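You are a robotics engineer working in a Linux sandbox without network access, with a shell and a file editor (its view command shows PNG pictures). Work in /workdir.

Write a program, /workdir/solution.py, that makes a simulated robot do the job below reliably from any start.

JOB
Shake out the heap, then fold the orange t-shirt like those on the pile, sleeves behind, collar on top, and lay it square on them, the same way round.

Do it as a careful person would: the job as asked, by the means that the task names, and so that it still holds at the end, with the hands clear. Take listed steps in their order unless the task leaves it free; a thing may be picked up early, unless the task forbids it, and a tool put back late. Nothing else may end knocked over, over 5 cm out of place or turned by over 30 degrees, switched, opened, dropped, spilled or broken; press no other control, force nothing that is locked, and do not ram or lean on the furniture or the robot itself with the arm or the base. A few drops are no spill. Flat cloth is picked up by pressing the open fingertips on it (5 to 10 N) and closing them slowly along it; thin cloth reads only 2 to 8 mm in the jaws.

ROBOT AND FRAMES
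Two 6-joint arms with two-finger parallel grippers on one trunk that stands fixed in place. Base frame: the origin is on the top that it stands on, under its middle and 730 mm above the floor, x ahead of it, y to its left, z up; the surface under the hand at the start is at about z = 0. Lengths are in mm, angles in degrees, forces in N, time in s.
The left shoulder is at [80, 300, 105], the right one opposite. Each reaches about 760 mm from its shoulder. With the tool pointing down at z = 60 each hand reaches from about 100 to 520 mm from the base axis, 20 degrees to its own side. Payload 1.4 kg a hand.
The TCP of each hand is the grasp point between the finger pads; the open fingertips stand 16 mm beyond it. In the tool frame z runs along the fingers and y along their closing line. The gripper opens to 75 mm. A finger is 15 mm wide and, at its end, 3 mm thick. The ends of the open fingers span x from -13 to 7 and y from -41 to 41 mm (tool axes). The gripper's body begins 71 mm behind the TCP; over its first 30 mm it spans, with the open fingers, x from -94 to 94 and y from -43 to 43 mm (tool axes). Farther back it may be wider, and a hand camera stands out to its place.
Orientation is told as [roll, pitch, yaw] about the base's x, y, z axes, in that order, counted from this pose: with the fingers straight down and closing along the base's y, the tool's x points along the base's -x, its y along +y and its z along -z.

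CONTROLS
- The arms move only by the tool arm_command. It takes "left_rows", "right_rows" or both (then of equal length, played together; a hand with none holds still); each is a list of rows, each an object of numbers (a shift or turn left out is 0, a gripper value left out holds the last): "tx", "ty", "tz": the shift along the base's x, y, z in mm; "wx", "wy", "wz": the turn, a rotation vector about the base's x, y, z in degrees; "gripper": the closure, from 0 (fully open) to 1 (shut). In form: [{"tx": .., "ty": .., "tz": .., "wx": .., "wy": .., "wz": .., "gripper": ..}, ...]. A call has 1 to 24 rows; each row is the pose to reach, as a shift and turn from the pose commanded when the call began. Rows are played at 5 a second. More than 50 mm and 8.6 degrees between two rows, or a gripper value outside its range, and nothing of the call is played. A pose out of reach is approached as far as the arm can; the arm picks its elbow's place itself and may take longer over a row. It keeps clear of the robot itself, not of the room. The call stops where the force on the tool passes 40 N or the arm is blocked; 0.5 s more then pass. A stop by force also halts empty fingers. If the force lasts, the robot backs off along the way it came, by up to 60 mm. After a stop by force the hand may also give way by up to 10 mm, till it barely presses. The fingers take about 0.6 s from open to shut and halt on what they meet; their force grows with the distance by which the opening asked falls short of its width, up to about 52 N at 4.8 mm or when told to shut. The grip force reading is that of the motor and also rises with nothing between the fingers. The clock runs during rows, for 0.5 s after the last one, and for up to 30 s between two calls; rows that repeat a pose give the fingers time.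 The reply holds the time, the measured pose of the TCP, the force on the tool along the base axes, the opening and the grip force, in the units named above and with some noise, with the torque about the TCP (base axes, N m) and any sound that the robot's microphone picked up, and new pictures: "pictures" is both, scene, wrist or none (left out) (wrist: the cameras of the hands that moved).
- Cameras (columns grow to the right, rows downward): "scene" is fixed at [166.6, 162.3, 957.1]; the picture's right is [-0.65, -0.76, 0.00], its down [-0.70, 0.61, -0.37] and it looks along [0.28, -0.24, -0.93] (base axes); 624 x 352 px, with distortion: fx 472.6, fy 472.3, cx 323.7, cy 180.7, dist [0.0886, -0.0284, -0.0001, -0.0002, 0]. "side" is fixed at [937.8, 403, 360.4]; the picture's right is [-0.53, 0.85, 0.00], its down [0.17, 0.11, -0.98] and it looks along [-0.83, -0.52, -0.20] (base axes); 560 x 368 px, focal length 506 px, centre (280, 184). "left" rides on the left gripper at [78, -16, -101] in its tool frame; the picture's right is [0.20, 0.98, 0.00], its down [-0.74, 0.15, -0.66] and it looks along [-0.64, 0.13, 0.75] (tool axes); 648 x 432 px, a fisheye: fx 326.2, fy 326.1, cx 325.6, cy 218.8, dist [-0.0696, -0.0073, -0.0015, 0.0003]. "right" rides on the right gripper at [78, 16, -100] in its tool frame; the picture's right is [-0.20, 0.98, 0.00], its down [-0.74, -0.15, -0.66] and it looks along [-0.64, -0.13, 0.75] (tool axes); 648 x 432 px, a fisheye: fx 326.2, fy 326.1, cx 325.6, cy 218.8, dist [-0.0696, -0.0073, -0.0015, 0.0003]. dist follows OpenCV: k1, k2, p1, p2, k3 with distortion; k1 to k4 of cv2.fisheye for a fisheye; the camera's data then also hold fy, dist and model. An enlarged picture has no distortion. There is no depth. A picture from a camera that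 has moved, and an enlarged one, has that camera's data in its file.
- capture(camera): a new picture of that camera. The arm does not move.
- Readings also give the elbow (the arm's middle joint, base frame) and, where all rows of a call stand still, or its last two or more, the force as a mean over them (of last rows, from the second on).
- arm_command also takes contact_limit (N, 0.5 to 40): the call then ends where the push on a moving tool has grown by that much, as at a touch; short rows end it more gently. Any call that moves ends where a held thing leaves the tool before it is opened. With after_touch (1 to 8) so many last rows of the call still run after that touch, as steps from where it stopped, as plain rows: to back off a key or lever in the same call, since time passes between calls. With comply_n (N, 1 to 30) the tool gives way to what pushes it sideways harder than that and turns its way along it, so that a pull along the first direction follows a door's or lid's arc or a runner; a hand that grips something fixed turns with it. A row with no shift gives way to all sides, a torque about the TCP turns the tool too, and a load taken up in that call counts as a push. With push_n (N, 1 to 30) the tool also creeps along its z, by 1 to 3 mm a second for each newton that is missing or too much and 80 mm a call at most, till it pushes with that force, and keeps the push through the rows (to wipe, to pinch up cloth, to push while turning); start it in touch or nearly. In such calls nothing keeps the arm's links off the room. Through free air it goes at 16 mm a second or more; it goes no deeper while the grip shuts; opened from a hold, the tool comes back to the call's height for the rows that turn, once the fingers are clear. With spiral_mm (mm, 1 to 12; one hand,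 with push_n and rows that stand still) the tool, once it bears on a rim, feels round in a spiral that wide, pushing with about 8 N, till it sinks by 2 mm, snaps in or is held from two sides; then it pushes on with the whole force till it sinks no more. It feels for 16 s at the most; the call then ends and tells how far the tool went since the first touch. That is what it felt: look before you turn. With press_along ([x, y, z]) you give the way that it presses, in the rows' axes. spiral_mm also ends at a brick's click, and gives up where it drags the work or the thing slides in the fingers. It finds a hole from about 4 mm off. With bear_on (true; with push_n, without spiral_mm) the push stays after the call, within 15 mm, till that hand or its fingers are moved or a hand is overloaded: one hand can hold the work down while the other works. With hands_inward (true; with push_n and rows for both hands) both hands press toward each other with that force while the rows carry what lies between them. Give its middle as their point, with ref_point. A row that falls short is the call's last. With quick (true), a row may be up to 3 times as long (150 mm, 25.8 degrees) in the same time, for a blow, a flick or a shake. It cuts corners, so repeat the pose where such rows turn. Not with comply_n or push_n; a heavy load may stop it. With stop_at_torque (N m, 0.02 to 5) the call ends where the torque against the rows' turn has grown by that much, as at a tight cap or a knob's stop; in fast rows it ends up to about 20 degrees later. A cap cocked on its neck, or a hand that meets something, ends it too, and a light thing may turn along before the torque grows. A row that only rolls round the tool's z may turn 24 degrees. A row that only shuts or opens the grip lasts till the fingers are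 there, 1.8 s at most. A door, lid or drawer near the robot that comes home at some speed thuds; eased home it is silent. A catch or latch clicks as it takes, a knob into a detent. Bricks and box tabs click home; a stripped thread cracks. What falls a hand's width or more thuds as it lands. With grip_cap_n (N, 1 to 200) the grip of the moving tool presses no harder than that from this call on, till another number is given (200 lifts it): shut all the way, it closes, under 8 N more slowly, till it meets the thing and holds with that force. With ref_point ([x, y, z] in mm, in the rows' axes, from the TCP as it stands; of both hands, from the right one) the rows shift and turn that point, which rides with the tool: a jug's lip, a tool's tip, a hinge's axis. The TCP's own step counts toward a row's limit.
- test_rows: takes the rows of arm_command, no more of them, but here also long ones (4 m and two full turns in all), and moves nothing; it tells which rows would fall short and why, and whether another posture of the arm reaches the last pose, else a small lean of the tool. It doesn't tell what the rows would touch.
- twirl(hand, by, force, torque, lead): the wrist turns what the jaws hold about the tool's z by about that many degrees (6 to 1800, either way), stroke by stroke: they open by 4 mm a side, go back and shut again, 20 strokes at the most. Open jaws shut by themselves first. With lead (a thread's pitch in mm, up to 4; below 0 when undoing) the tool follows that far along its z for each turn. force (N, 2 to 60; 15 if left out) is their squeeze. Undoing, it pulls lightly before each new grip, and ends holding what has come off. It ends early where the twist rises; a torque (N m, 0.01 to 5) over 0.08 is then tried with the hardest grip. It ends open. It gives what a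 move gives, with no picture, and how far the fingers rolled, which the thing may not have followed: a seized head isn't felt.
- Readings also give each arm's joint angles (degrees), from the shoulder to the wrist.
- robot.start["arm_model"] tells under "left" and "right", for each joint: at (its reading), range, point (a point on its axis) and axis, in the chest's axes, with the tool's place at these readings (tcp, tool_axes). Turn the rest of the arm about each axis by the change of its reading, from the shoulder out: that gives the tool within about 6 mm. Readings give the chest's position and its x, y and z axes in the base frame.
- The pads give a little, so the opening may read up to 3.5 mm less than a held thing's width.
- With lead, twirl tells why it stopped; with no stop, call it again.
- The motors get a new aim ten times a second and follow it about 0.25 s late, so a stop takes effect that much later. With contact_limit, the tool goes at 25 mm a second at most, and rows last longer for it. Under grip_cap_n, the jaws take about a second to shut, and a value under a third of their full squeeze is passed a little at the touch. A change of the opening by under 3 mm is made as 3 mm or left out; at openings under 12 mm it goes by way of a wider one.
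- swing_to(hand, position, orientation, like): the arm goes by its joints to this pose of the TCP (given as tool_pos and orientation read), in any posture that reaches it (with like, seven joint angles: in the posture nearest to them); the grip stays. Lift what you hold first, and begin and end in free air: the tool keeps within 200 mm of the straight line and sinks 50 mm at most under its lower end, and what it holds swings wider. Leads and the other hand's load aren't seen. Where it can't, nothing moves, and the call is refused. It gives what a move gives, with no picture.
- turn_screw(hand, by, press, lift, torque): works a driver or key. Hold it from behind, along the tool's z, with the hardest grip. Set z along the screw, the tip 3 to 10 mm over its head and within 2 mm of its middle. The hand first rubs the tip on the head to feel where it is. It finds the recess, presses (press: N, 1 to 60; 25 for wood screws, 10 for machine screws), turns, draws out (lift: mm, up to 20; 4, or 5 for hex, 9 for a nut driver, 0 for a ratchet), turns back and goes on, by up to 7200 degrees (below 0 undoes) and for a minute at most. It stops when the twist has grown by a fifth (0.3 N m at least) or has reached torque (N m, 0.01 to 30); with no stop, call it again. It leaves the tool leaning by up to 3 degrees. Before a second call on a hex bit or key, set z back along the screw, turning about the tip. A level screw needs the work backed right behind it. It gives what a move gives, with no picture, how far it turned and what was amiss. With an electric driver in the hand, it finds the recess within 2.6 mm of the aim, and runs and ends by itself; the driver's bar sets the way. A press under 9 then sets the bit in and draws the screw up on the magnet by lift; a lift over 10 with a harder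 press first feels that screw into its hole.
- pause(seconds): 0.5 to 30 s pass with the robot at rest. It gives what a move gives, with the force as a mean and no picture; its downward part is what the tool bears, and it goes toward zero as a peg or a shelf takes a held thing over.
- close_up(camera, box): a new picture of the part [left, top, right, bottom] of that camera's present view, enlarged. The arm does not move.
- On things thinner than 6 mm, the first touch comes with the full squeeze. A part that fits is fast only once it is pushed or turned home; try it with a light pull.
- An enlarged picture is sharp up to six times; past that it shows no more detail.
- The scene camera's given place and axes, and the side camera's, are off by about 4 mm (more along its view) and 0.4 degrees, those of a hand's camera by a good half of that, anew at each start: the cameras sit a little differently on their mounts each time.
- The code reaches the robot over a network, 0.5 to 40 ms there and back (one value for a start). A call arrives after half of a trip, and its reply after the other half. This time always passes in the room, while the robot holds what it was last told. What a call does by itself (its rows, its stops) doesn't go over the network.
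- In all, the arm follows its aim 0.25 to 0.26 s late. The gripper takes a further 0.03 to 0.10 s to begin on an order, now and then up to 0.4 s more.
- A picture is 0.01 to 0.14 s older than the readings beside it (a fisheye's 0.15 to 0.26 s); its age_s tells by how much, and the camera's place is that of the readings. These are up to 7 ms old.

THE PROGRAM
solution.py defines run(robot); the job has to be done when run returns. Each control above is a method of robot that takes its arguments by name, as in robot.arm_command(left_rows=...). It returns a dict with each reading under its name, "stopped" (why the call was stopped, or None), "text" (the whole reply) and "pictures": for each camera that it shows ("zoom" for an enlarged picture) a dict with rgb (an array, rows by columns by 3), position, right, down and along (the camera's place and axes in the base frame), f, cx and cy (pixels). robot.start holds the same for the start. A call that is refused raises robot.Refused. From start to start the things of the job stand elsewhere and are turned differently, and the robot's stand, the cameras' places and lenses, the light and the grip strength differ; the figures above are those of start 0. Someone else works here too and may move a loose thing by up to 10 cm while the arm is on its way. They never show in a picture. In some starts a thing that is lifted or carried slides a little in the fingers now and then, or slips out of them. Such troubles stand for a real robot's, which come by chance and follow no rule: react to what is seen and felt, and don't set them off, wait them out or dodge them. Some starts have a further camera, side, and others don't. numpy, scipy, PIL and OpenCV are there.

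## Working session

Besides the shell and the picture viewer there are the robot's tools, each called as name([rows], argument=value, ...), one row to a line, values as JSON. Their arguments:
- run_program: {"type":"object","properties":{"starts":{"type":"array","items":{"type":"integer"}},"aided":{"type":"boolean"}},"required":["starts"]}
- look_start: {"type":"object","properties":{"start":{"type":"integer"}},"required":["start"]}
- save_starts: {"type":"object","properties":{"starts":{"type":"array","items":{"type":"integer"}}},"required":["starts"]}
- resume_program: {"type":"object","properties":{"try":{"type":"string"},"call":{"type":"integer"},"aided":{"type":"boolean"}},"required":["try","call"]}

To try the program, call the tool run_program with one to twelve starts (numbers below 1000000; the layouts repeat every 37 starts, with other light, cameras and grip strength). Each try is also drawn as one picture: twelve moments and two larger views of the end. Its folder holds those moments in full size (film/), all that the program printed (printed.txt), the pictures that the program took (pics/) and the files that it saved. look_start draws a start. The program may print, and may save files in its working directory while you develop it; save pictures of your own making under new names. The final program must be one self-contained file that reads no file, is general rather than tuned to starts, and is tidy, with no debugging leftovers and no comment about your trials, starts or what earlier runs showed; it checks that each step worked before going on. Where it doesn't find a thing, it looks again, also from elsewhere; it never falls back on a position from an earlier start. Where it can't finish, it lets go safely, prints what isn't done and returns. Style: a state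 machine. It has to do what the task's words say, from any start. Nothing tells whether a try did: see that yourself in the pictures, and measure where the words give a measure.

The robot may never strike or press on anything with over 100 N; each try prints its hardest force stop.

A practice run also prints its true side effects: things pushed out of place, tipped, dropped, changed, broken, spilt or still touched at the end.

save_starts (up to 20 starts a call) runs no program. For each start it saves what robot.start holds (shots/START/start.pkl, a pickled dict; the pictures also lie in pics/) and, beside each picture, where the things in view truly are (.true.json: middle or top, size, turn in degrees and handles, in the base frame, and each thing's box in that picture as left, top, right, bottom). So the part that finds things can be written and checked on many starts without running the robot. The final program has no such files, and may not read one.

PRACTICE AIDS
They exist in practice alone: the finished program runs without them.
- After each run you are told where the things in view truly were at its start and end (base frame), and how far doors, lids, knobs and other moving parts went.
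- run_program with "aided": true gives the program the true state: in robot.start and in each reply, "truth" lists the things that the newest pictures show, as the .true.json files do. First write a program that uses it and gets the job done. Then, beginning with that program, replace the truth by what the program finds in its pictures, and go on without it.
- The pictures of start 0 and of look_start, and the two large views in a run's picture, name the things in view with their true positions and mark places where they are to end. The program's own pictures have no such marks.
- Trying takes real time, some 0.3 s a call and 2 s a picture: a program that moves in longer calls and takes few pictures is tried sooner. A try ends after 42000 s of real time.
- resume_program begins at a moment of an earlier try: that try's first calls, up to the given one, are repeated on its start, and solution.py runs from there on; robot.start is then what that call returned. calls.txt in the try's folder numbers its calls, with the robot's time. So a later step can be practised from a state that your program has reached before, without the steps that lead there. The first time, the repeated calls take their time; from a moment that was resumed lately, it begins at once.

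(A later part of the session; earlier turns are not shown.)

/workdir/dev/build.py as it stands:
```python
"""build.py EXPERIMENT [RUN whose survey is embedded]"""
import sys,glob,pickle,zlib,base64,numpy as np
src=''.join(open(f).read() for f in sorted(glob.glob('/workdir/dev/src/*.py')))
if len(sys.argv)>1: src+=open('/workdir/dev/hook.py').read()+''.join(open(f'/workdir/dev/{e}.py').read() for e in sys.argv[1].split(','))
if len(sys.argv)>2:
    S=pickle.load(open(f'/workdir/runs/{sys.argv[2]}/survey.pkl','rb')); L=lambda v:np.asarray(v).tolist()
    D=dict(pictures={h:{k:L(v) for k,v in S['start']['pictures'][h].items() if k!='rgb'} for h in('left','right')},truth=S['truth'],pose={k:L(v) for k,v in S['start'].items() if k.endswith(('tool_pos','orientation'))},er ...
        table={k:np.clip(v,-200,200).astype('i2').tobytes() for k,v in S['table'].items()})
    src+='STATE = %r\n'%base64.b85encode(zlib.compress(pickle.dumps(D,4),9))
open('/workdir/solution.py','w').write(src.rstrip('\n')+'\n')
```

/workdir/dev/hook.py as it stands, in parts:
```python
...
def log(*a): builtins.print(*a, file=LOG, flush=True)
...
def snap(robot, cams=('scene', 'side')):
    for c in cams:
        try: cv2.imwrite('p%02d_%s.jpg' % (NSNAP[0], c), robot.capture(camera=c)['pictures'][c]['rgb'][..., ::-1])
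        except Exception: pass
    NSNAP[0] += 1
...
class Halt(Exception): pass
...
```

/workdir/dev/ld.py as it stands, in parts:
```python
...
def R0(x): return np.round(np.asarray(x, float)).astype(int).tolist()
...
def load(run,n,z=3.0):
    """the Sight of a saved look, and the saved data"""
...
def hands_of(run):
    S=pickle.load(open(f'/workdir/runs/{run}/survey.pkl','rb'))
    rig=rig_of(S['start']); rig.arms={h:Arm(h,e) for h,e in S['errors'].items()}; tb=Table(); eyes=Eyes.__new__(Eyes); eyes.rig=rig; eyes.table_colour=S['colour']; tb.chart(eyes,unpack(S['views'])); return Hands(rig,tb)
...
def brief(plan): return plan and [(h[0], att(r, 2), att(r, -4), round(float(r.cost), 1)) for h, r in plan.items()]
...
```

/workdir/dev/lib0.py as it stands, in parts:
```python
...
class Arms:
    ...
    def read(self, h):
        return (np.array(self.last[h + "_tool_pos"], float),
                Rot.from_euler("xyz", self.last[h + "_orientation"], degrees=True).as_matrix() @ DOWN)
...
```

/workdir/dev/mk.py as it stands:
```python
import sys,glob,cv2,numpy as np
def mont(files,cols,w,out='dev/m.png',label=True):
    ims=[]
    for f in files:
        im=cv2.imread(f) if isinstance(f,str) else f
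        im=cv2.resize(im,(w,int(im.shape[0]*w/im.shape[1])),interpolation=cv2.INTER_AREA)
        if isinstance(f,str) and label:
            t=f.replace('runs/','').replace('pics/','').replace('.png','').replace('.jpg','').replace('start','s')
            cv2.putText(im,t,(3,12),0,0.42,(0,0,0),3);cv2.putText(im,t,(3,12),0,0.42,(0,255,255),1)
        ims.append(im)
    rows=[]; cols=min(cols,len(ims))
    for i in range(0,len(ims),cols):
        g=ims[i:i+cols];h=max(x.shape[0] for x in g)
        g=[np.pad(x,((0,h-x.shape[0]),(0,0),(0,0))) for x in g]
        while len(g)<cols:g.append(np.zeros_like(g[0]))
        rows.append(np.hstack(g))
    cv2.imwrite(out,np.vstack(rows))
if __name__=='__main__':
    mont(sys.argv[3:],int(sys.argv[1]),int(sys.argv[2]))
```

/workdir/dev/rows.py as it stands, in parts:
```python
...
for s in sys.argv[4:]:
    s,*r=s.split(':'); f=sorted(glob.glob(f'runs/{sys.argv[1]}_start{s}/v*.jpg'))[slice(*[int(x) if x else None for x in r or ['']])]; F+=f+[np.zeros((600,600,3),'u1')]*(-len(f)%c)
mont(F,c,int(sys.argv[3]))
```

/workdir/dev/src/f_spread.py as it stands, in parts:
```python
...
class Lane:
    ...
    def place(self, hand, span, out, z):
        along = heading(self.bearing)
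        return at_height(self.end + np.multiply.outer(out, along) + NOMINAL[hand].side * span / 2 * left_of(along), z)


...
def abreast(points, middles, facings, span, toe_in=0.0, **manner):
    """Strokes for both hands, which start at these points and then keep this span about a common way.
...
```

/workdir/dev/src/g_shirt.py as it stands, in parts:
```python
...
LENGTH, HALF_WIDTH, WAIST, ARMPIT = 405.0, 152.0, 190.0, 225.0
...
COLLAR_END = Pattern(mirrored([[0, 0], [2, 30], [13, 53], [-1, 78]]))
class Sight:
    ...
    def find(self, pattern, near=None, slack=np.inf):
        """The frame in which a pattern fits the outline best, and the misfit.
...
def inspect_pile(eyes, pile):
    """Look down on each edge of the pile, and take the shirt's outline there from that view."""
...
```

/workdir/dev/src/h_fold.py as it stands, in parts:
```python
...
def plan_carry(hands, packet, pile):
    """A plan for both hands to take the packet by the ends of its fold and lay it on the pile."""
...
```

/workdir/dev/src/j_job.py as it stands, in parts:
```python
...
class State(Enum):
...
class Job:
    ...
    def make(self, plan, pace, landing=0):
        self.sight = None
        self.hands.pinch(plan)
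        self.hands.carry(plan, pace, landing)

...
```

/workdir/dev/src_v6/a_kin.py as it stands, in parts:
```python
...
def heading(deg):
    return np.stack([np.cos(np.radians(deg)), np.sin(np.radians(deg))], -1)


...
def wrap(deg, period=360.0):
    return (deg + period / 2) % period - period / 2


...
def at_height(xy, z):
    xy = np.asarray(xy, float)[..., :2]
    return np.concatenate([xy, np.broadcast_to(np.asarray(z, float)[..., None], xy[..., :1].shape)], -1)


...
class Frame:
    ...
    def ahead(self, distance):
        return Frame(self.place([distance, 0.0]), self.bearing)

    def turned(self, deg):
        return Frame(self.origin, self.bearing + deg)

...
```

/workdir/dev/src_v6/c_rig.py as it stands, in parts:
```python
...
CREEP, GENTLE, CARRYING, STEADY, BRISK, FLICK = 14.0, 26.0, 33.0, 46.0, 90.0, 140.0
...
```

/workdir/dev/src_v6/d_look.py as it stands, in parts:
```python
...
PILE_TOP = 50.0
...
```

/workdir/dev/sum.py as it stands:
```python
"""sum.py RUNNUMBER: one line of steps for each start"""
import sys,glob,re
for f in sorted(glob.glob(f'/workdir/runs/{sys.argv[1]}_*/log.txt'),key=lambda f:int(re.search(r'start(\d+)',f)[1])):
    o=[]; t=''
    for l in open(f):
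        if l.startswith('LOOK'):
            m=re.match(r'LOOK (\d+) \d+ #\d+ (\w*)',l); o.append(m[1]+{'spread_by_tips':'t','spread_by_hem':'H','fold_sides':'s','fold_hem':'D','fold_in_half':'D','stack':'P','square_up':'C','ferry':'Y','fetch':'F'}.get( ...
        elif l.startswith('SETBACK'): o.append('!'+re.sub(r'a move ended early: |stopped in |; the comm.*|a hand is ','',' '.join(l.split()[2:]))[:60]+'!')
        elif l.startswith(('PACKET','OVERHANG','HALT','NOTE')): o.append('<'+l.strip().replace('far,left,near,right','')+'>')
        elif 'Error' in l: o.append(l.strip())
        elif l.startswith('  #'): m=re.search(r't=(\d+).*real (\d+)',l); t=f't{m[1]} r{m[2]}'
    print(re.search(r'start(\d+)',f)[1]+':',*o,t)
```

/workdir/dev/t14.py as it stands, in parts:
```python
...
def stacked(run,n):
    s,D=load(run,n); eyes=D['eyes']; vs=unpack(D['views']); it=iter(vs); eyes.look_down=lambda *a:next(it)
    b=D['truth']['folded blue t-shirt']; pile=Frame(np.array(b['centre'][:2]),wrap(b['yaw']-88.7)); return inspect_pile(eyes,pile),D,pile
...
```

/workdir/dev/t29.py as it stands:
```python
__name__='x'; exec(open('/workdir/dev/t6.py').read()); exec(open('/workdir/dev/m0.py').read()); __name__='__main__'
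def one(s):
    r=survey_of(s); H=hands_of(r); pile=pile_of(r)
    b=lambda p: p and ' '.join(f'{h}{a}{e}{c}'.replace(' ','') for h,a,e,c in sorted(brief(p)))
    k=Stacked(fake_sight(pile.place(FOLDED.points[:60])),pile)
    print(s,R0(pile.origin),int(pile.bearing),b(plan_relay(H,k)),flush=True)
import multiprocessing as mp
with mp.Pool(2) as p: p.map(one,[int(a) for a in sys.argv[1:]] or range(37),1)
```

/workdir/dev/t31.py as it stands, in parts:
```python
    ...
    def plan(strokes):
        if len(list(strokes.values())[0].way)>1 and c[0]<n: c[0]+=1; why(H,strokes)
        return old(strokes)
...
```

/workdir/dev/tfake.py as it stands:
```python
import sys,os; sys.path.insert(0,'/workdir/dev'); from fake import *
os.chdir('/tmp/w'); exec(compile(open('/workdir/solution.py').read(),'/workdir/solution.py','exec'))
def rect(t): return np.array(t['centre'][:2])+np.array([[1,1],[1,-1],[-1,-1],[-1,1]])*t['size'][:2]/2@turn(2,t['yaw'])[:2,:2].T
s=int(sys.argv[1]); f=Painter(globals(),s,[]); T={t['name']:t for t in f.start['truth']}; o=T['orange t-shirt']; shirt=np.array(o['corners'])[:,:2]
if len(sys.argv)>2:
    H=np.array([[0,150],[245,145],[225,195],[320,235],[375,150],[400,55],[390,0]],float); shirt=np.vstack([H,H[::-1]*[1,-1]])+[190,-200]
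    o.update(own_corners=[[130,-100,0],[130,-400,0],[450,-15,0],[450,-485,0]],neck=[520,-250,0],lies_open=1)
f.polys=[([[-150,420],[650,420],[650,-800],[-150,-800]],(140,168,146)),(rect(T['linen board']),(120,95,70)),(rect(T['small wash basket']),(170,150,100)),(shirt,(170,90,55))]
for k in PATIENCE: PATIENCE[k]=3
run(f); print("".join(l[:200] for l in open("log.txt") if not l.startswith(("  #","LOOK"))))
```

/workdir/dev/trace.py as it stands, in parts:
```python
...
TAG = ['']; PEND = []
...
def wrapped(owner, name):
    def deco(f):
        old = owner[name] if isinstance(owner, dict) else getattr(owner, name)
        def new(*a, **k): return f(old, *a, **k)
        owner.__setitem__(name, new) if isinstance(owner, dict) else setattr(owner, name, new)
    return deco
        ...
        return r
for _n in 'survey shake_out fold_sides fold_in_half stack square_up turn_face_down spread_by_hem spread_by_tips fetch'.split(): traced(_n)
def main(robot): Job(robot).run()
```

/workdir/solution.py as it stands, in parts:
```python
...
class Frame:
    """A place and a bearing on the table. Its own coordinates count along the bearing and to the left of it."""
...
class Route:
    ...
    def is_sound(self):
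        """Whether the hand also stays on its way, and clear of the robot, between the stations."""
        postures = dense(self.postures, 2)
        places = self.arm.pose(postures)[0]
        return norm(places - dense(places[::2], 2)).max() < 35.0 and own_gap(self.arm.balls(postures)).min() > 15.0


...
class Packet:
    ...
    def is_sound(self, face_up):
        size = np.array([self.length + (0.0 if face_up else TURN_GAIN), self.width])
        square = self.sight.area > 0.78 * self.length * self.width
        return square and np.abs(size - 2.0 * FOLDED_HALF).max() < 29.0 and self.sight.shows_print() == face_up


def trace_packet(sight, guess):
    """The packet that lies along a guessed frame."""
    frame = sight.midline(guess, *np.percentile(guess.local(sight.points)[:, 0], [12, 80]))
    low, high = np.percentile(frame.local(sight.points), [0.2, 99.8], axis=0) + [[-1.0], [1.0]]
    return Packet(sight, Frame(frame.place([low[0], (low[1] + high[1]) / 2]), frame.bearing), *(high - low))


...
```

```bash
cd /workdir && cat > dev/m0.py <<'E'

def plan_relay(hands, stacked, toe_in=0., span=122., inset=24., opening=36., top=175.):
    pile = stacked.pile; collar = stacked.sight.find(COLLAR_END, pile.turned(180.).ahead(100.0))[0].turned(180.)
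    local = pile.local(collar.place([[inset - 5, span / 2], [inset - 5, -span / 2]]))
    local[:, 0] += max(-76. - local[:, 0].min(), 0.); local[:, 1] += np.clip(local[:, 1].mean(), -8, 8) - local[:, 1].mean()
    points = at_height(pile.place(local), PILE_TOP + 3.)
    here = local.mean(0); end = np.array([-100., 0.]) + collar.local(points.mean(0))
    a = np.radians([0, 18, 36, 54, 72, 86]); up = np.c_[1 - np.cos(a), np.sin(a)] / [1 - np.cos(a[-1]), np.sin(a[-1])]
    apex = np.array([85., 0.])
    way = np.vstack([at_height(pile.place(here + np.outer(up[:, 0], apex - here)), PILE_TOP + 3 + top * up[:, 1]), at_height(pile.place(end + np.outer(up[:, 0], apex - end)), PILE_TOP + 22 + (top - 19) * up[:, 1])[-2::-1]])
    facings = np.interp(np.arange(len(way)), [0, 5], [pile.bearing + wrap(collar.bearing - pile.bearing), pile.bearing])
    for leeway in (15., 45.):
        if plan := hands.plan(abreast(points, way, facings, span, toe_in=toe_in, opening=opening, leeway=leeway, wipe=at_height(-30.0 * heading(pile.bearing), 0.0))):
            return plan
E
cat > dev/x2.py <<'E'
CAP = 5000
@wrapped(Job, 'shake_out')
def _(old, self):
    if time.time() - SPY[0].t0 > 3300: raise Halt('slow')
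    return old(self)
@wrapped(Job, 'square_up')
def _(old, self):
    TAG[0] = 'square_up'
    if self.pile.origin[0] < 250:
        r = old(self)
        if r is State.SQUARE_UP and self.tugs < 4: return r
    else:
        k = inspect_pile(self.eyes, self.pile); snap(SPY[0], ('side',))
        toe = 90. * ((int(self.pile.origin[0] * 7) + self.hands.misses) % 2); log('NOTE toe', toe)
        if self.hands.misses < 2 and (plan := plan_relay(self.hands, k, toe)): self.make(plan, CARRYING, 5)
    inspect_pile(self.eyes, self.pile); snap(SPY[0]); raise Halt('checked')
E
python3 dev/build.py trace,m0,x2 && python3 dev/tfake.py 0 flat | tail -12
```

```text
Not done: the shirt's sides are not folded in.
PILE [430, 169] 16.8 ('truth at', [1, 0], 1.2)
STATE survey -> SHAKE_OUT call 80 t 82 real 5 cpu 7.4
BODY [190, -199] 0 len 391 k 2.0 [149, 147, 147, 146, 192, 216, 234] [151, 149, 147, 148, 196, 218, 236]
STATE shake_out -> FOLD_SIDES call 88 t 94 real 7 cpu 2.0
BODY [190, -199] 0 len 391 k 2.0 [149, 147, 147, 146, 192, 216, 234] [151, 149, 147, 148, 196, 218, 236]
PINCH [('r', (0, 0, 0), (0, 0, 0), 0.2)]
BODY [190, -199] 0 len 389 k 2.0 [149, 147, 147, 146, 192, 214, 232] [149, 147, 145, 146, 194, 216, 234]
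PINCH [('r', (0, 0, 0), (0, 0, 0), 0.2)]
BODY [190, -199] 0 len 389 k 2.0 [149, 147, 147, 146, 192, 214, 232] [149, 147, 145, 146, 194, 216, 234]
PINCH [('r', (0, 0, 0), (0, 0, 0), 0.2)]
```

```bash
cd /workdir && sed -i 's/b(plan_relay(H,k))/b(plan_relay(H,k)),b(plan_relay(H,k,90.))/' dev/t29.py && python3 dev/t29.py 0 3 7 18 && python3 -m pyflakes solution.py 2>/dev/null | head; python3 - <<'E'
exec(open('/workdir/dev/ld.py').read())
s,D=load('042_start1',1,10.); p=trace_packet(s,Frame(np.array([181,-315.]),20.).ahead(WAIST).turned(180.)); print(p.frame,p.length,p.width,p.is_sound())
H=hands_of('037_start1'); pl=plan_carry(H,p,Frame(np.array([438,166.]),9.)); print(brief(pl),[R0(r.stroke.way[[0,-1]]) for r in pl.values()],[r.stroke.wipe for r in pl.values()])
E
```

```text
3 [471, 174] -23 l(15,10,0)(15,20,-15)3.5 r(-15,-30,0)(-15,-30,0)6.0 l(0,-10,0)(0,-10,0)1.7 r(15,30,0)(0,0,-15)5.8
0 [431, 169] 19 l(0,20,0)(0,10,15)2.8 r(0,-20,0)(0,0,-15)4.6 l(15,0,0)(15,0,0)1.4 r(0,-20,0)(0,-10,15)4.5
7 [372, 154] 1 l(15,10,0)(15,10,0)2.6 r(-15,-30,0)(-30,-20,0)6.8 l(15,20,0)(15,0,0)2.6 r(0,-10,0)(0,0,15)2.9
18 [334, 204] 10 l(0,20,0)(0,20,15)4.3 r(0,-20,0)(0,-10,-15)4.3 l(0,10,0)(0,0,0)1.0 r(15,-20,0)(15,-10,15)3.9
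Frame(origin=array([ 361.4, -243.7]), bearing=np.float64(199.46747213956908)) 197.44557113992897 187.63620282751515 True
[('l', (0, -10, 0), (0, -10, 0), 2.9), ('r', (0, 0, 0), (0, -30, 15), 4.3)] [[[314, -175, 3], [506, 260, 70]], [[368, -330, 3], [532, 98, 70]]] [array([-3.8, 23.7,  0. ]), array([  3.8, -23.7,   0. ])]
```

run_program(starts=[0,2,3,6,7,8,10,13,15,18,22,25], aided=true)

```text
start 0: the program ran to its end; ended at 957 s after 620 calls; force stops 0; side effects: feria tee on the floor; picture: runs/045_start0/film.png
truly, at the start (base frame, mm): orange t-shirt middle [396.0, -240.0, 32.0], its own corners (two of the hem, then the upper outer ends) [[386.0, -284.0, 2.0], [380.0, -221.0, 1.0], [374.0, -143.0, 1.0], [458.0, -262.0, 1.0]], the middle of its top edge [379.0, -210.0, 51.0], 20% lying open; folded blue t-shirt middle [431.0, 169.0, 39.0], turned 108.0 degrees; folded white t-shirt middle [429.0, 171.0, 18.0], turned 105.0 degrees; linen board middle [431.0, 175.0, 4.0], turned 107.0 degrees; small wash basket middle [172.0, -657.0, 33.0], turned 94.0 degrees
truly, at the end (base frame, mm): orange t-shirt middle [191.0, 489.0, -696.0], its own corners (two of the hem, then the upper outer ends) [[212.0, 584.0, -728.0], [177.0, 578.0, -723.0], [259.0, 411.0, -723.0], [120.0, 493.0, -729.0]], the middle of its top edge [201.0, 425.0, -712.0], 16% lying open; small wash basket middle [172.0, -657.0, 33.0], turned 94.0 degrees
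ere it was.
Looking again, because a shirt is not where it was.
Looking again, because a shirt is not where it was.
Looking again, because a shirt is not where it was.
Looking again, because a shirt is not where it was.
Looking again, because a shirt is not where it was.
Looking again, because a shirt is not where it was.
Looking again, because a shirt is not where it was.
Looking again, because a shirt is not where it was.
Looking again, because a shirt is not where it was.
Looking again, because a shirt is not where it was.
Looking again, because a shirt is not where it was.
Looking again, because a shirt is not where it was.
Looking again, because a shirt is not where it was.
Looking again, because a shirt is not where it was.
Looking again, because a shirt is not where it was.
Looking again, because a shirt is not where it was.
Looking again, because a shirt is not where it was.
Looking again, because a shirt is not where it was.
Looking again, because a shirt is not where it was.
Looking again, because a shirt is not where it was.
Looking again, because a shirt is not where it was.
Looking again, because a shirt is not where it was.
Looking again, because a shirt is not where it was.
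Looking again, because a shirt is not where it was.
Looking again, because a shirt is not where it was.
Looking again, because a shirt is not where it was.
Looking again, because a shirt is not where it was.
Looking again, because a shirt is not where it was.
Looking again, because a shirt is not where it was.
Looking again, because a shirt is not where it was.
Looking again, because a shirt is not where it was.
Looking again, because a shirt is not where it was.
Looking again, because a shirt is not where it was.
Looking again, because a shirt is not where it was.
Looking again, because a shirt is not where it was.
Looking again, because a shirt is not where it was.
Looking again, because a shirt is not where it was.
Looking again, because a shirt is not where it was.
Looking again, because a shirt is not where it was.
Looking again, because a shirt is not where it was.
Looking again, because a shirt is not where it was.
Looking again, because a shirt is not where it was.
Looking again, because a shirt is not where it was.
Looking again, because a shirt is not where it was.
Looking again, because a shirt is not where it was.
Looking again, because a shirt is not where it was.
Looking again, because a shirt is not where it was.
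Not done: the shirt is not shaken out flat.

start 2: the program ran to its end; ended at 474 s after 281 calls; force stops 0; side effects: none; picture: runs/045_start2/film.png
truly, at the start (base frame, mm): orange t-shirt middle [344.0, -222.0, 32.0], its own corners (two of the hem, then the upper outer ends) [[360.0, -180.0, 2.0], [357.0, -243.0, 1.0], [352.0, -321.0, 1.0], [285.0, -192.0, 1.0]], the middle of its top edge [356.0, -255.0, 51.0], 19% lying open; folded blue t-shirt middle [410.0, 173.0, 39.0], turned 110.0 degrees; folded white t-shirt middle [408.0, 182.0, 18.0], turned 107.0 degrees; linen board middle [409.0, 178.0, 4.0], turned 109.0 degrees; small wash basket middle [99.0, -576.0, 33.0], turned 94.0 degrees
truly, at the end (base frame, mm): orange t-shirt middle [425.0, 165.0, 64.0], its own corners (two of the hem, then the upper outer ends) [[375.0, 93.0, 53.0], [342.0, 214.0, 51.0], [381.0, 255.0, 68.0], [438.0, 64.0, 14.0]], the middle of its top edge [350.0, 156.0, 54.0], 29% lying open; folded blue t-shirt middle [408.0, 166.0, 39.0], turned 112.0 degrees; small wash basket middle [99.0, -576.0, 33.0], turned 94.0 degrees; linen board middle [407.0, 171.0, 4.0], turned 111.0 degrees

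start 3: the program ran to its end; ended at 436 s after 255 calls; force stops 0; side effects: none; picture: runs/045_start3/film.png
truly, at the start (base frame, mm): orange t-shirt middle [431.0, -262.0, 32.0], its own corners (two of the hem, then the upper outer ends) [[418.0, -305.0, 2.0], [417.0, -242.0, 1.0], [417.0, -164.0, 1.0], [492.0, -288.0, 1.0]], the middle of its top edge [417.0, -230.0, 51.0], 20% lying open; folded blue t-shirt middle [471.0, 174.0, 39.0], turned 65.0 degrees; folded white t-shirt middle [477.0, 176.0, 18.0], turned 62.0 degrees; linen board middle [474.0, 178.0, 4.0], turned 64.0 degrees; small wash basket middle [138.0, -620.0, 33.0], turned 79.0 degrees
truly, at the end (base frame, mm): orange t-shirt middle [301.0, -161.0, 6.0], its own corners (two of the hem, then the upper outer ends) [[449.0, 54.0, 2.0], [481.0, -225.0, 2.0], [284.0, -417.0, 20.0], [108.0, -12.0, 15.0]], the middle of its top edge [263.0, -163.0, 8.0], 72% lying open; small wash basket middle [138.0, -620.0, 33.0], turned 79.0 degrees; folded blue t-shirt middle [471.0, 174.0, 39.0], turned 65.0 degrees; folded white t-shirt middle [477.0, 176.0, 18.0], turned 62.0 degrees; linen board middle [474.0, 178.0, 4.0], turned 64.0 degrees

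start 6: the program ran to its end; ended at 453 s after 268 calls; force stops 0; side effects: none; picture: runs/045_start6/film.png
truly, at the start (base frame, mm): orange t-shirt middle [189.0, -123.0, 31.0], its own corners (two of the hem, then the upper outer ends) [[122.0, -125.0, 2.0], [177.0, -120.0, 2.0], [223.0, -217.0, 1.0], [133.0, -47.0, 1.0]], the middle of its top edge [292.0, -132.0, 2.0], 21% lying open; small wash basket middle [439.0, 245.0, 33.0], turned -86.0 degrees; folded blue t-shirt middle [125.0, -533.0, 39.0], turned -98.0 degrees; folded white t-shirt middle [122.0, -546.0, 18.0], turned -101.0 degrees; linen board middle [123.0, -537.0, 4.0], turned -99.0 degrees
truly, at the end (base frame, mm): orange t-shirt middle [109.0, -472.0, 72.0], its own corners (two of the hem, then the upper outer ends) [[163.0, -456.0, 85.0], [139.0, -469.0, 92.0], [141.0, -431.0, 77.0], [133.0, -494.0, 64.0]], the middle of its top edge [236.0, -461.0, 64.0], 19% lying open; folded blue t-shirt middle [125.0, -533.0, 39.0], turned -98.0 degrees; folded white t-shirt middle [122.0, -546.0, 18.0], turned -101.0 degrees; linen board middle [123.0, -537.0, 4.0], turned -99.0 degrees

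start 7: the program ran to its end; ended at 543 s after 305 calls; force stops 0; side effects: none; picture: runs/045_start7/film.png
truly, at the start (base frame, mm): orange t-shirt middle [300.0, -231.0, 32.0], its own corners (two of the hem, then the upper outer ends) [[285.0, -273.0, 2.0], [286.0, -210.0, 1.0], [289.0, -132.0, 1.0], [360.0, -259.0, 1.0]], the middle of its top edge [287.0, -198.0, 51.0], 20% lying open; folded blue t-shirt middle [372.0, 154.0, 39.0], turned 90.0 degrees; folded white t-shirt middle [371.0, 161.0, 18.0], turned 88.0 degrees; linen board middle [373.0, 159.0, 4.0], turned 89.0 degrees; filter spares board middle [298.0, -375.0, -191.0], turned 87.0 degrees; mould divider board middle [241.0, -28.0, -189.0], turned 87.0 degrees
truly, at the end (base frame, mm): orange t-shirt middle [380.0, 160.0, 65.0], its own corners (two of the hem, then the upper outer ends) [[333.0, 110.0, 61.0], [313.0, 195.0, 53.0], [412.0, 232.0, 59.0], [397.0, 94.0, 55.0]], the middle of its top edge [277.0, 152.0, 52.0], 29% lying open; folded blue t-shirt middle [372.0, 154.0, 39.0], turned 90.0 degrees; folded white t-shirt middle [371.0, 161.0, 18.0], turned 88.0 degrees; linen board middle [373.0, 159.0, 4.0], turned 89.0 degrees; small wash basket middle [42.0, -574.0, 33.0], turned 64.0 degrees
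Looking again, because a hand is empty.

start 8: the program ran to its end; ended at 444 s after 270 calls; force stops 0; side effects: none; picture: runs/045_start8/film.png
truly, at the start (base frame, mm): orange t-shirt middle [335.0, -212.0, 32.0], its own corners (two of the hem, then the upper outer ends) [[351.0, -170.0, 2.0], [348.0, -233.0, 1.0], [343.0, -311.0, 1.0], [276.0, -182.0, 1.0]], the middle of its top edge [347.0, -244.0, 51.0], 19% lying open; folded blue t-shirt middle [421.0, 155.0, 39.0], turned 98.0 degrees; folded white t-shirt middle [419.0, 157.0, 18.0], turned 95.0 degrees; linen board middle [422.0, 160.0, 4.0], turned 96.0 degrees
truly, at the end (base frame, mm): orange t-shirt middle [435.0, 154.0, 68.0], its own corners (two of the hem, then the upper outer ends) [[383.0, 119.0, 63.0], [389.0, 181.0, 55.0], [452.0, 211.0, 57.0], [445.0, 67.0, 55.0]], the middle of its top edge [331.0, 138.0, 51.0], 28% lying open; folded blue t-shirt middle [421.0, 155.0, 39.0], turned 98.0 degrees; folded white t-shirt middle [419.0, 157.0, 18.0], turned 95.0 degrees; linen board middle [422.0, 160.0, 4.0], turned 96.0 degrees
Looking again, because a hand is empty.

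start 10: the program ran to its end; ended at 501 s after 281 calls; force stops 0; side effects: none; picture: runs/045_start10/film.png
truly, at the start (base frame, mm): orange t-shirt middle [420.0, -312.0, 31.0], its own corners (two of the hem, then the upper outer ends) [[487.0, -319.0, 2.0], [431.0, -316.0, 2.0], [398.0, -214.0, 1.0], [466.0, -394.0, 1.0]], the middle of its top edge [319.0, -290.0, 2.0], 21% lying open; folded blue t-shirt middle [520.0, 101.0, 39.0], turned 93.0 degrees; folded white t-shirt middle [519.0, 104.0, 18.0], turned 90.0 degrees; linen board middle [521.0, 106.0, 4.0], turned 92.0 degrees
truly, at the end (base frame, mm): orange t-shirt middle [325.0, -260.0, 7.0], its own corners (two of the hem, then the upper outer ends) [[153.0, -105.0, 17.0], [326.0, -4.0, 4.0], [550.0, -242.0, 2.0], [347.0, -379.0, 14.0]], the middle of its top edge [387.0, -427.0, 5.0], 72% lying open; small wash basket middle [154.0, -661.0, 33.0], turned 73.0 degrees; folded blue t-shirt middle [520.0, 101.0, 39.0], turned 92.0 degrees

start 13: the program ran to its end; ended at 357 s after 226 calls; force stops 0; side effects: none; picture: runs/045_start13/film.png
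truly, at the start (base frame, mm): orange t-shirt middle [435.0, -253.0, 31.0], its own corners (two of the hem, then the upper outer ends) [[502.0, -254.0, 2.0], [447.0, -255.0, 2.0], [406.0, -156.0, 1.0], [487.0, -331.0, 1.0]], the middle of its top edge [333.0, -238.0, 2.0], 21% lying open; folded blue t-shirt middle [473.0, 203.0, 39.0], turned 66.0 degrees; folded white t-shirt middle [479.0, 206.0, 18.0], turned 63.0 degrees; linen board middle [476.0, 207.0, 4.0], turned 65.0 degrees; small wash basket middle [151.0, -614.0, 33.0], turned 93.0 degrees
truly, at the end (base frame, mm): orange t-shirt middle [475.0, 203.0, 62.0], its own corners (two of the hem, then the upper outer ends) [[407.0, 211.0, 54.0], [434.0, 272.0, 54.0], [439.0, 242.0, 81.0], [408.0, 74.0, 11.0]], the middle of its top edge [415.0, 244.0, 52.0], 29% lying open; folded blue t-shirt middle [473.0, 203.0, 39.0], turned 66.0 degrees; folded white t-shirt middle [479.0, 206.0, 18.0], turned 63.0 degrees; linen board middle [476.0, 207.0, 4.0], turned 65.0 degrees; small wash basket middle [151.0, -614.0, 33.0], turned 93.0 degrees

start 15: the program ran to its end; ended at 388 s after 239 calls; force stops 0; side effects: none; picture: runs/045_start15/film.png
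truly, at the start (base frame, mm): orange t-shirt middle [311.0, -211.0, 31.0], its own corners (two of the hem, then the upper outer ends) [[378.0, -215.0, 2.0], [322.0, -214.0, 2.0], [285.0, -114.0, 1.0], [360.0, -291.0, 1.0]], the middle of its top edge [209.0, -193.0, 2.0], 21% lying open; folded blue t-shirt middle [393.0, 203.0, 39.0], turned 92.0 degrees; folded white t-shirt middle [391.0, 207.0, 18.0], turned 90.0 degrees; linen board middle [394.0, 208.0, 4.0], turned 91.0 degrees
truly, at the end (base frame, mm): orange t-shirt middle [385.0, 202.0, 62.0], its own corners (two of the hem, then the upper outer ends) [[314.0, 129.0, 66.0], [287.0, 235.0, 61.0], [334.0, 279.0, 66.0], [434.0, 108.0, 54.0]], the middle of its top edge [335.0, 210.0, 57.0], 29% lying open; folded blue t-shirt middle [393.0, 203.0, 39.0], turned 92.0 degrees; folded white t-shirt middle [391.0, 207.0, 18.0], turned 90.0 degrees; linen board middle [394.0, 208.0, 4.0], turned 91.0 degrees; small wash basket middle [-10.0, -589.0, 33.0], turned 82.0 degrees
Looking again, because a hand is empty.

start 18: the program ran to its end; ended at 383 s after 238 calls; force stops 0; side effects: none; picture: runs/045_start18/film.png
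truly, at the start (base frame, mm): orange t-shirt middle [285.0, -219.0, 32.0], its own corners (two of the hem, then the upper outer ends) [[269.0, -261.0, 2.0], [271.0, -199.0, 1.0], [274.0, -120.0, 1.0], [344.0, -248.0, 1.0]], the middle of its top edge [272.0, -187.0, 51.0], 20% lying open; folded blue t-shirt middle [334.0, 204.0, 39.0], turned 99.0 degrees; folded white t-shirt middle [332.0, 206.0, 18.0], turned 97.0 degrees; linen board middle [335.0, 209.0, 4.0], turned 98.0 degrees
truly, at the end (base frame, mm): orange t-shirt middle [345.0, 206.0, 65.0], its own corners (two of the hem, then the upper outer ends) [[281.0, 143.0, 59.0], [245.0, 230.0, 61.0], [348.0, 266.0, 57.0], [384.0, 115.0, 48.0]], the middle of its top edge [242.0, 181.0, 51.0], 30% lying open; folded blue t-shirt middle [334.0, 204.0, 39.0], turned 99.0 degrees; folded white t-shirt middle [332.0, 206.0, 18.0], turned 97.0 degrees; linen board middle [335.0, 209.0, 4.0], turned 98.0 degrees; small wash basket middle [45.0, -571.0, 33.0], turned 99.0 degrees

start 22: the program ran to its end; ended at 484 s after 280 calls; force stops 0; side effects: none; picture: runs/045_start22/film.png
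truly, at the start (base frame, mm): orange t-shirt middle [323.0, -270.0, 32.0], its own corners (two of the hem, then the upper outer ends) [[337.0, -228.0, 2.0], [337.0, -291.0, 1.0], [334.0, -369.0, 1.0], [263.0, -242.0, 1.0]], the middle of its top edge [336.0, -302.0, 51.0], 19% lying open; folded blue t-shirt middle [405.0, 89.0, 39.0], turned 59.0 degrees; folded white t-shirt middle [412.0, 91.0, 18.0], turned 56.0 degrees; linen board middle [409.0, 93.0, 4.0], turned 57.0 degrees
truly, at the end (base frame, mm): orange t-shirt middle [272.0, -242.0, 11.0], its own corners (two of the hem, then the upper outer ends) [[339.0, -512.0, 15.0], [470.0, -286.0, 3.0], [260.0, -155.0, 5.0], [369.0, -177.0, 6.0]], the middle of its top edge [147.0, -99.0, 22.0], 48% lying open; small wash basket middle [85.0, -675.0, 33.0], turned 91.0 degrees; folded blue t-shirt middle [405.0, 89.0, 39.0], turned 59.0 degrees; folded white t-shirt middle [412.0, 91.0, 18.0], turned 56.0 degrees; linen board middle [409.0, 93.0, 4.0], turned 57.0 degrees

start 25: the program ran to its end; ended at 421 s after 244 calls; force stops 0; side effects: none; picture: runs/045_start25/film.png
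truly, at the start (base frame, mm): orange t-shirt middle [205.0, 390.0, 32.0], its own corners (two of the hem, then the upper outer ends) [[163.0, 374.0, 2.0], [211.0, 414.0, 1.0], [272.0, 464.0, 1.0], [223.0, 327.0, 1.0]], the middle of its top edge [220.0, 422.0, 51.0], 19% lying open; small wash basket middle [635.0, 477.0, 33.0], turned -143.0 degrees
truly, at the end (base frame, mm): orange t-shirt middle [271.0, 107.0, 8.0], its own corners (two of the hem, then the upper outer ends) [[165.0, -93.0, 24.0], [343.0, 42.0, 16.0], [272.0, 372.0, 18.0], [411.0, -57.0, 5.0]], the middle of its top edge [409.0, 197.0, 2.0], 58% lying open; folded blue t-shirt middle [-148.0, 180.0, 39.0], turned -123.0 degrees; small wash basket middle [635.0, 477.0, 33.0], turned -143.0 degrees; folded white t-shirt middle [-151.0, 176.0, 18.0], turned -126.0 degrees; linen board middle [-152.0, 177.0, 4.0], turned -125.0 degrees
```

```bash
cd /workdir; python3 dev/sum.py 045
```

```text
0: 0t 1t 2H 3t !a shirt is not where it was! !a shirt is not where it was! !a shirt is not where it was! !a shirt is not where it was! !a shirt is not where it was! !a shirt is not where it was! !a shirt is not where it was! !a shirt is not where it was! !a shirt is not where it was! !a shirt is not where it was! !a shirt is not where it was! !a shirt is not where it was! !a shirt is not where it was! !a shirt is not where it was! !a shirt is not where it was! !a shirt is not where it was! !a shirt is not where it was! !a shirt is not where it was! !a shirt is not where it was! !a shirt is not where it was! !a shirt is not where it was! !a shirt is not where it was! !a shirt is not where it was! !a shirt is not where it was! !a shirt is not where it was! !a shirt is not where it was! !a shirt is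 not where it was! !a shirt is not where it was! !a shirt is not where it was! !a shirt is not where it was! !a shirt is not where it was! !a shirt is not where it was! !a shirt is not where it was! !a shirt is not where it was! !a shirt is not where it was! !a shirt is not where it was! !a shirt is not where it was! !a shirt is not where it was! !a shirt is not where it was! !a shirt is not where it was! !a shirt is not where it was! !a shirt is not where it was! !a shirt is not where it was! !a shirt is not where it was! !a shirt is not where it was! !a shirt is not where it was! !a shirt is not where it was! !a shirt is not where it was! !a shirt is not where it was! !a shirt is not where it was! !a shirt is not where it was! !a shirt is not where it was! !a shirt is not where it was! !a shirt is not where it was! !a shirt is not where it was! !a shirt is not where it was! !a shirt is not where it was! !a shirt is not where it was! !a shirt is not where it was! !a shirt is not where it was! !a shirt is not where it was! !a shirt is not where it was! !a shirt is not where it was! !a shirt is not where it was! !a shirt is not where it was! !a shirt is not where it was! t956 r2625
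2: 0t 1t 2t 3H 4H 5H 6s 7s 8s 9s 10D <PACKET [329, -206] 201.3 [185, 198] fill 0.92> 11P <OVERHANG  [0, 25, 22, 12] b [1, 3, 6, 4] skew -1 fill 0.87 collar 10 4.6 flaw 1.50 True 92.0> <NOTE toe 0.0> 12C <OVERHANG  [-1, 29, -31, 42] b [1, 6, 10, 6] skew 2 fill 0.82 collar 16 2.1 flaw 2.84 False 112.0> <HALT checked> 13C t473 r3278
3: 0t 1t 2t 3t 4H 5s 6s 7s 8s 9t 10t 11t <HALT slow> t436 r3483
6: 0t 1H 2H 3H 4H 5s 6s 7s 8s 9D <PACKET [367, -233] 207.1 [189, 196] fill 0.92> 10P <OVERHANG  [-9, 14, 15, 2] b [4, 24, 8, 21] skew -3 fill 0.56 collar -47 8.2 flaw 2.19 True 111.0> 11C <OVERHANG  [13, -82, 1, 31] b [4, 5, 10, 3] skew -2 fill 0.78 collar -9 12.4 flaw 3.29 False 111.0> 12C <OVERHANG  [13, -83, 1, 31] b [2, 5, 9, 3] skew -3 fill 0.77 collar -7 12.5 flaw 3.30 False 111.0> <HALT checked> 13C t452 r3131
7: 0t 1t 2t 3t 4t 5H 6s !empty! 7s 8s 9s 10s 11D <PACKET [324, -225] 189.8 [195, 204] fill 0.82> 12P <OVERHANG  [0, 13, 17, 19] b [7, 1, 5, 3] skew 1 fill 0.88 collar -7 5.8 flaw 1.28 True 90.0> <NOTE toe 90.0> 13C <OVERHANG  [-4, 25, -5, 21] b [5, 6, 8, 5] skew -0 fill 0.82 collar -1 5.0 flaw 1.85 False 113.0> <HALT checked> 14C t542 r3591
8: 0t 1t 2t 3H 4s 5s 6s 7s 8D <PACKET [332, -253] 199.6 [228, 204] fill 0.88> 9P <OVERHANG  [0, 21, 13, 10] b [1, 3, 7, 3] skew -1 fill 0.90 collar 18 4.3 flaw 1.25 True 94.0> <NOTE toe 0.0> 10C <OVERHANG  [8, 21, 13, 13] b [4, 2, 11, 3] skew -2 fill 0.87 collar 24 1.7 flaw 1.36 True 95.0> <NOTE toe 90.0> 11C <OVERHANG  [7, 17, -5, 29] b [7, 7, 10, 6] skew 7 fill 0.75 collar 5 3.3 flaw 1.83 False 112.0> <HALT checked> 12C t443 r3179
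10: 0t 1H 2t 3t 4t 5H 6s 7s 8s 9s 10D <PACKET [396, -330] 216.5 [198, 203] fill 0.81> 11P 12t <HALT slow> t500 r3493
13: 0t 1H 2s 3s 4s 5s 6D <PACKET [361, -222] 216.8 [182, 206] fill 0.92> 7P <OVERHANG  [-1, 24, 23, 46] b [3, 4, 3, 9] skew -2 fill 0.80 collar 13 6.3 flaw 2.80 False 92.0> <NOTE toe 0.0> 8C <OVERHANG  [-8, 23, -12, 45] b [1, 6, 19, 17] skew -3 fill 0.77 collar -0 5.6 flaw 2.74 False 104.0> <HALT checked> 9C t356 r2338
15: 0t 1H 2s !empty! 3s 4s 5s 6s 7D <PACKET [344, -191] 186.2 [192, 197] fill 0.90> 8P <OVERHANG  [-8, 26, 20, 12] b [9, 4, 11, 2] skew 0 fill 0.84 collar -30 4.2 flaw 1.53 True 88.0> <NOTE toe 0.0> 9C <OVERHANG  [-16, 30, 2, 22] b [6, 7, 25, 3] skew 2 fill 0.79 collar -5 3.2 flaw 2.08 False 94.0> <HALT checked> 10C t387 r2484
18: 0t 1t 2H 3s 4s 5s 6s 7D <PACKET [322, -193] 181.0 [190, 204] fill 0.91> 8P <OVERHANG  [-5, 29, 23, 27] b [6, 2, 4, 6] skew 1 fill 0.85 collar 21 4.8 flaw 2.24 False 91.0> <NOTE toe 90.0> 9C <OVERHANG  [2, 19, -2, 38] b [6, 3, 10, 10] skew 3 fill 0.78 collar 6 3.8 flaw 2.26 False 109.0> <HALT checked> 10C t383 r2705
22: 0t 1t 2t 3H 4s 5s 6s 7s 8t 9t 10t 11t 12t <HALT slow> t483 r3399
25: 0t 1t 2H 3s 4s 5s 6s 7D <PACKET [345, 148] 155.4 [240, 223] fill 0.84> 8t 9t 10t 11t <HALT slow> t421 r3362
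```

```bash
cd /workdir && cat > dev/last.py <<'E'
"""last.py RUNNO COLS WIDTH starts: from the first fold_sides look: flat, strip, and what follows"""
import sys,glob,re,numpy as np; sys.path.insert(0,'/workdir/dev'); from mk import mont
import cv2
c=int(sys.argv[2]); F=[]
for s in sys.argv[4:]:
    d=f'runs/{sys.argv[1]}_start{s}'; L=[(int(m[1]),m[2]) for m in re.finditer(r'LOOK (\d+) \d+ #\d+ (\w*)',open(d+'/log.txt').read())]
    a=[n for n,t in L if t=='fold_sides']; e=a[-1]; b=e
    while b-1 in a: b-=1
    ims=[cv2.imread(f'{d}/v{n:02d}.jpg') for n in [b]+[n for n,t in L if n>e][:c-1]]
    ims=[im if i<1 else im[25:-25,25:-25].copy() if i<2 else im[60:-60,60:-60].copy() for i,im in enumerate(ims)]; cv2.putText(ims[0],s,(5,25),0,.8,(0,0,0),2)
    F+=ims+[np.zeros((300,300,3),'u1')]*(c-len(ims))
mont(F,c*(1900//(c*int(sys.argv[3]))),int(sys.argv[3]))
E
python3 dev/last.py 045 5 300 2 7 8 13 15 18
```

```text
(no output)
```

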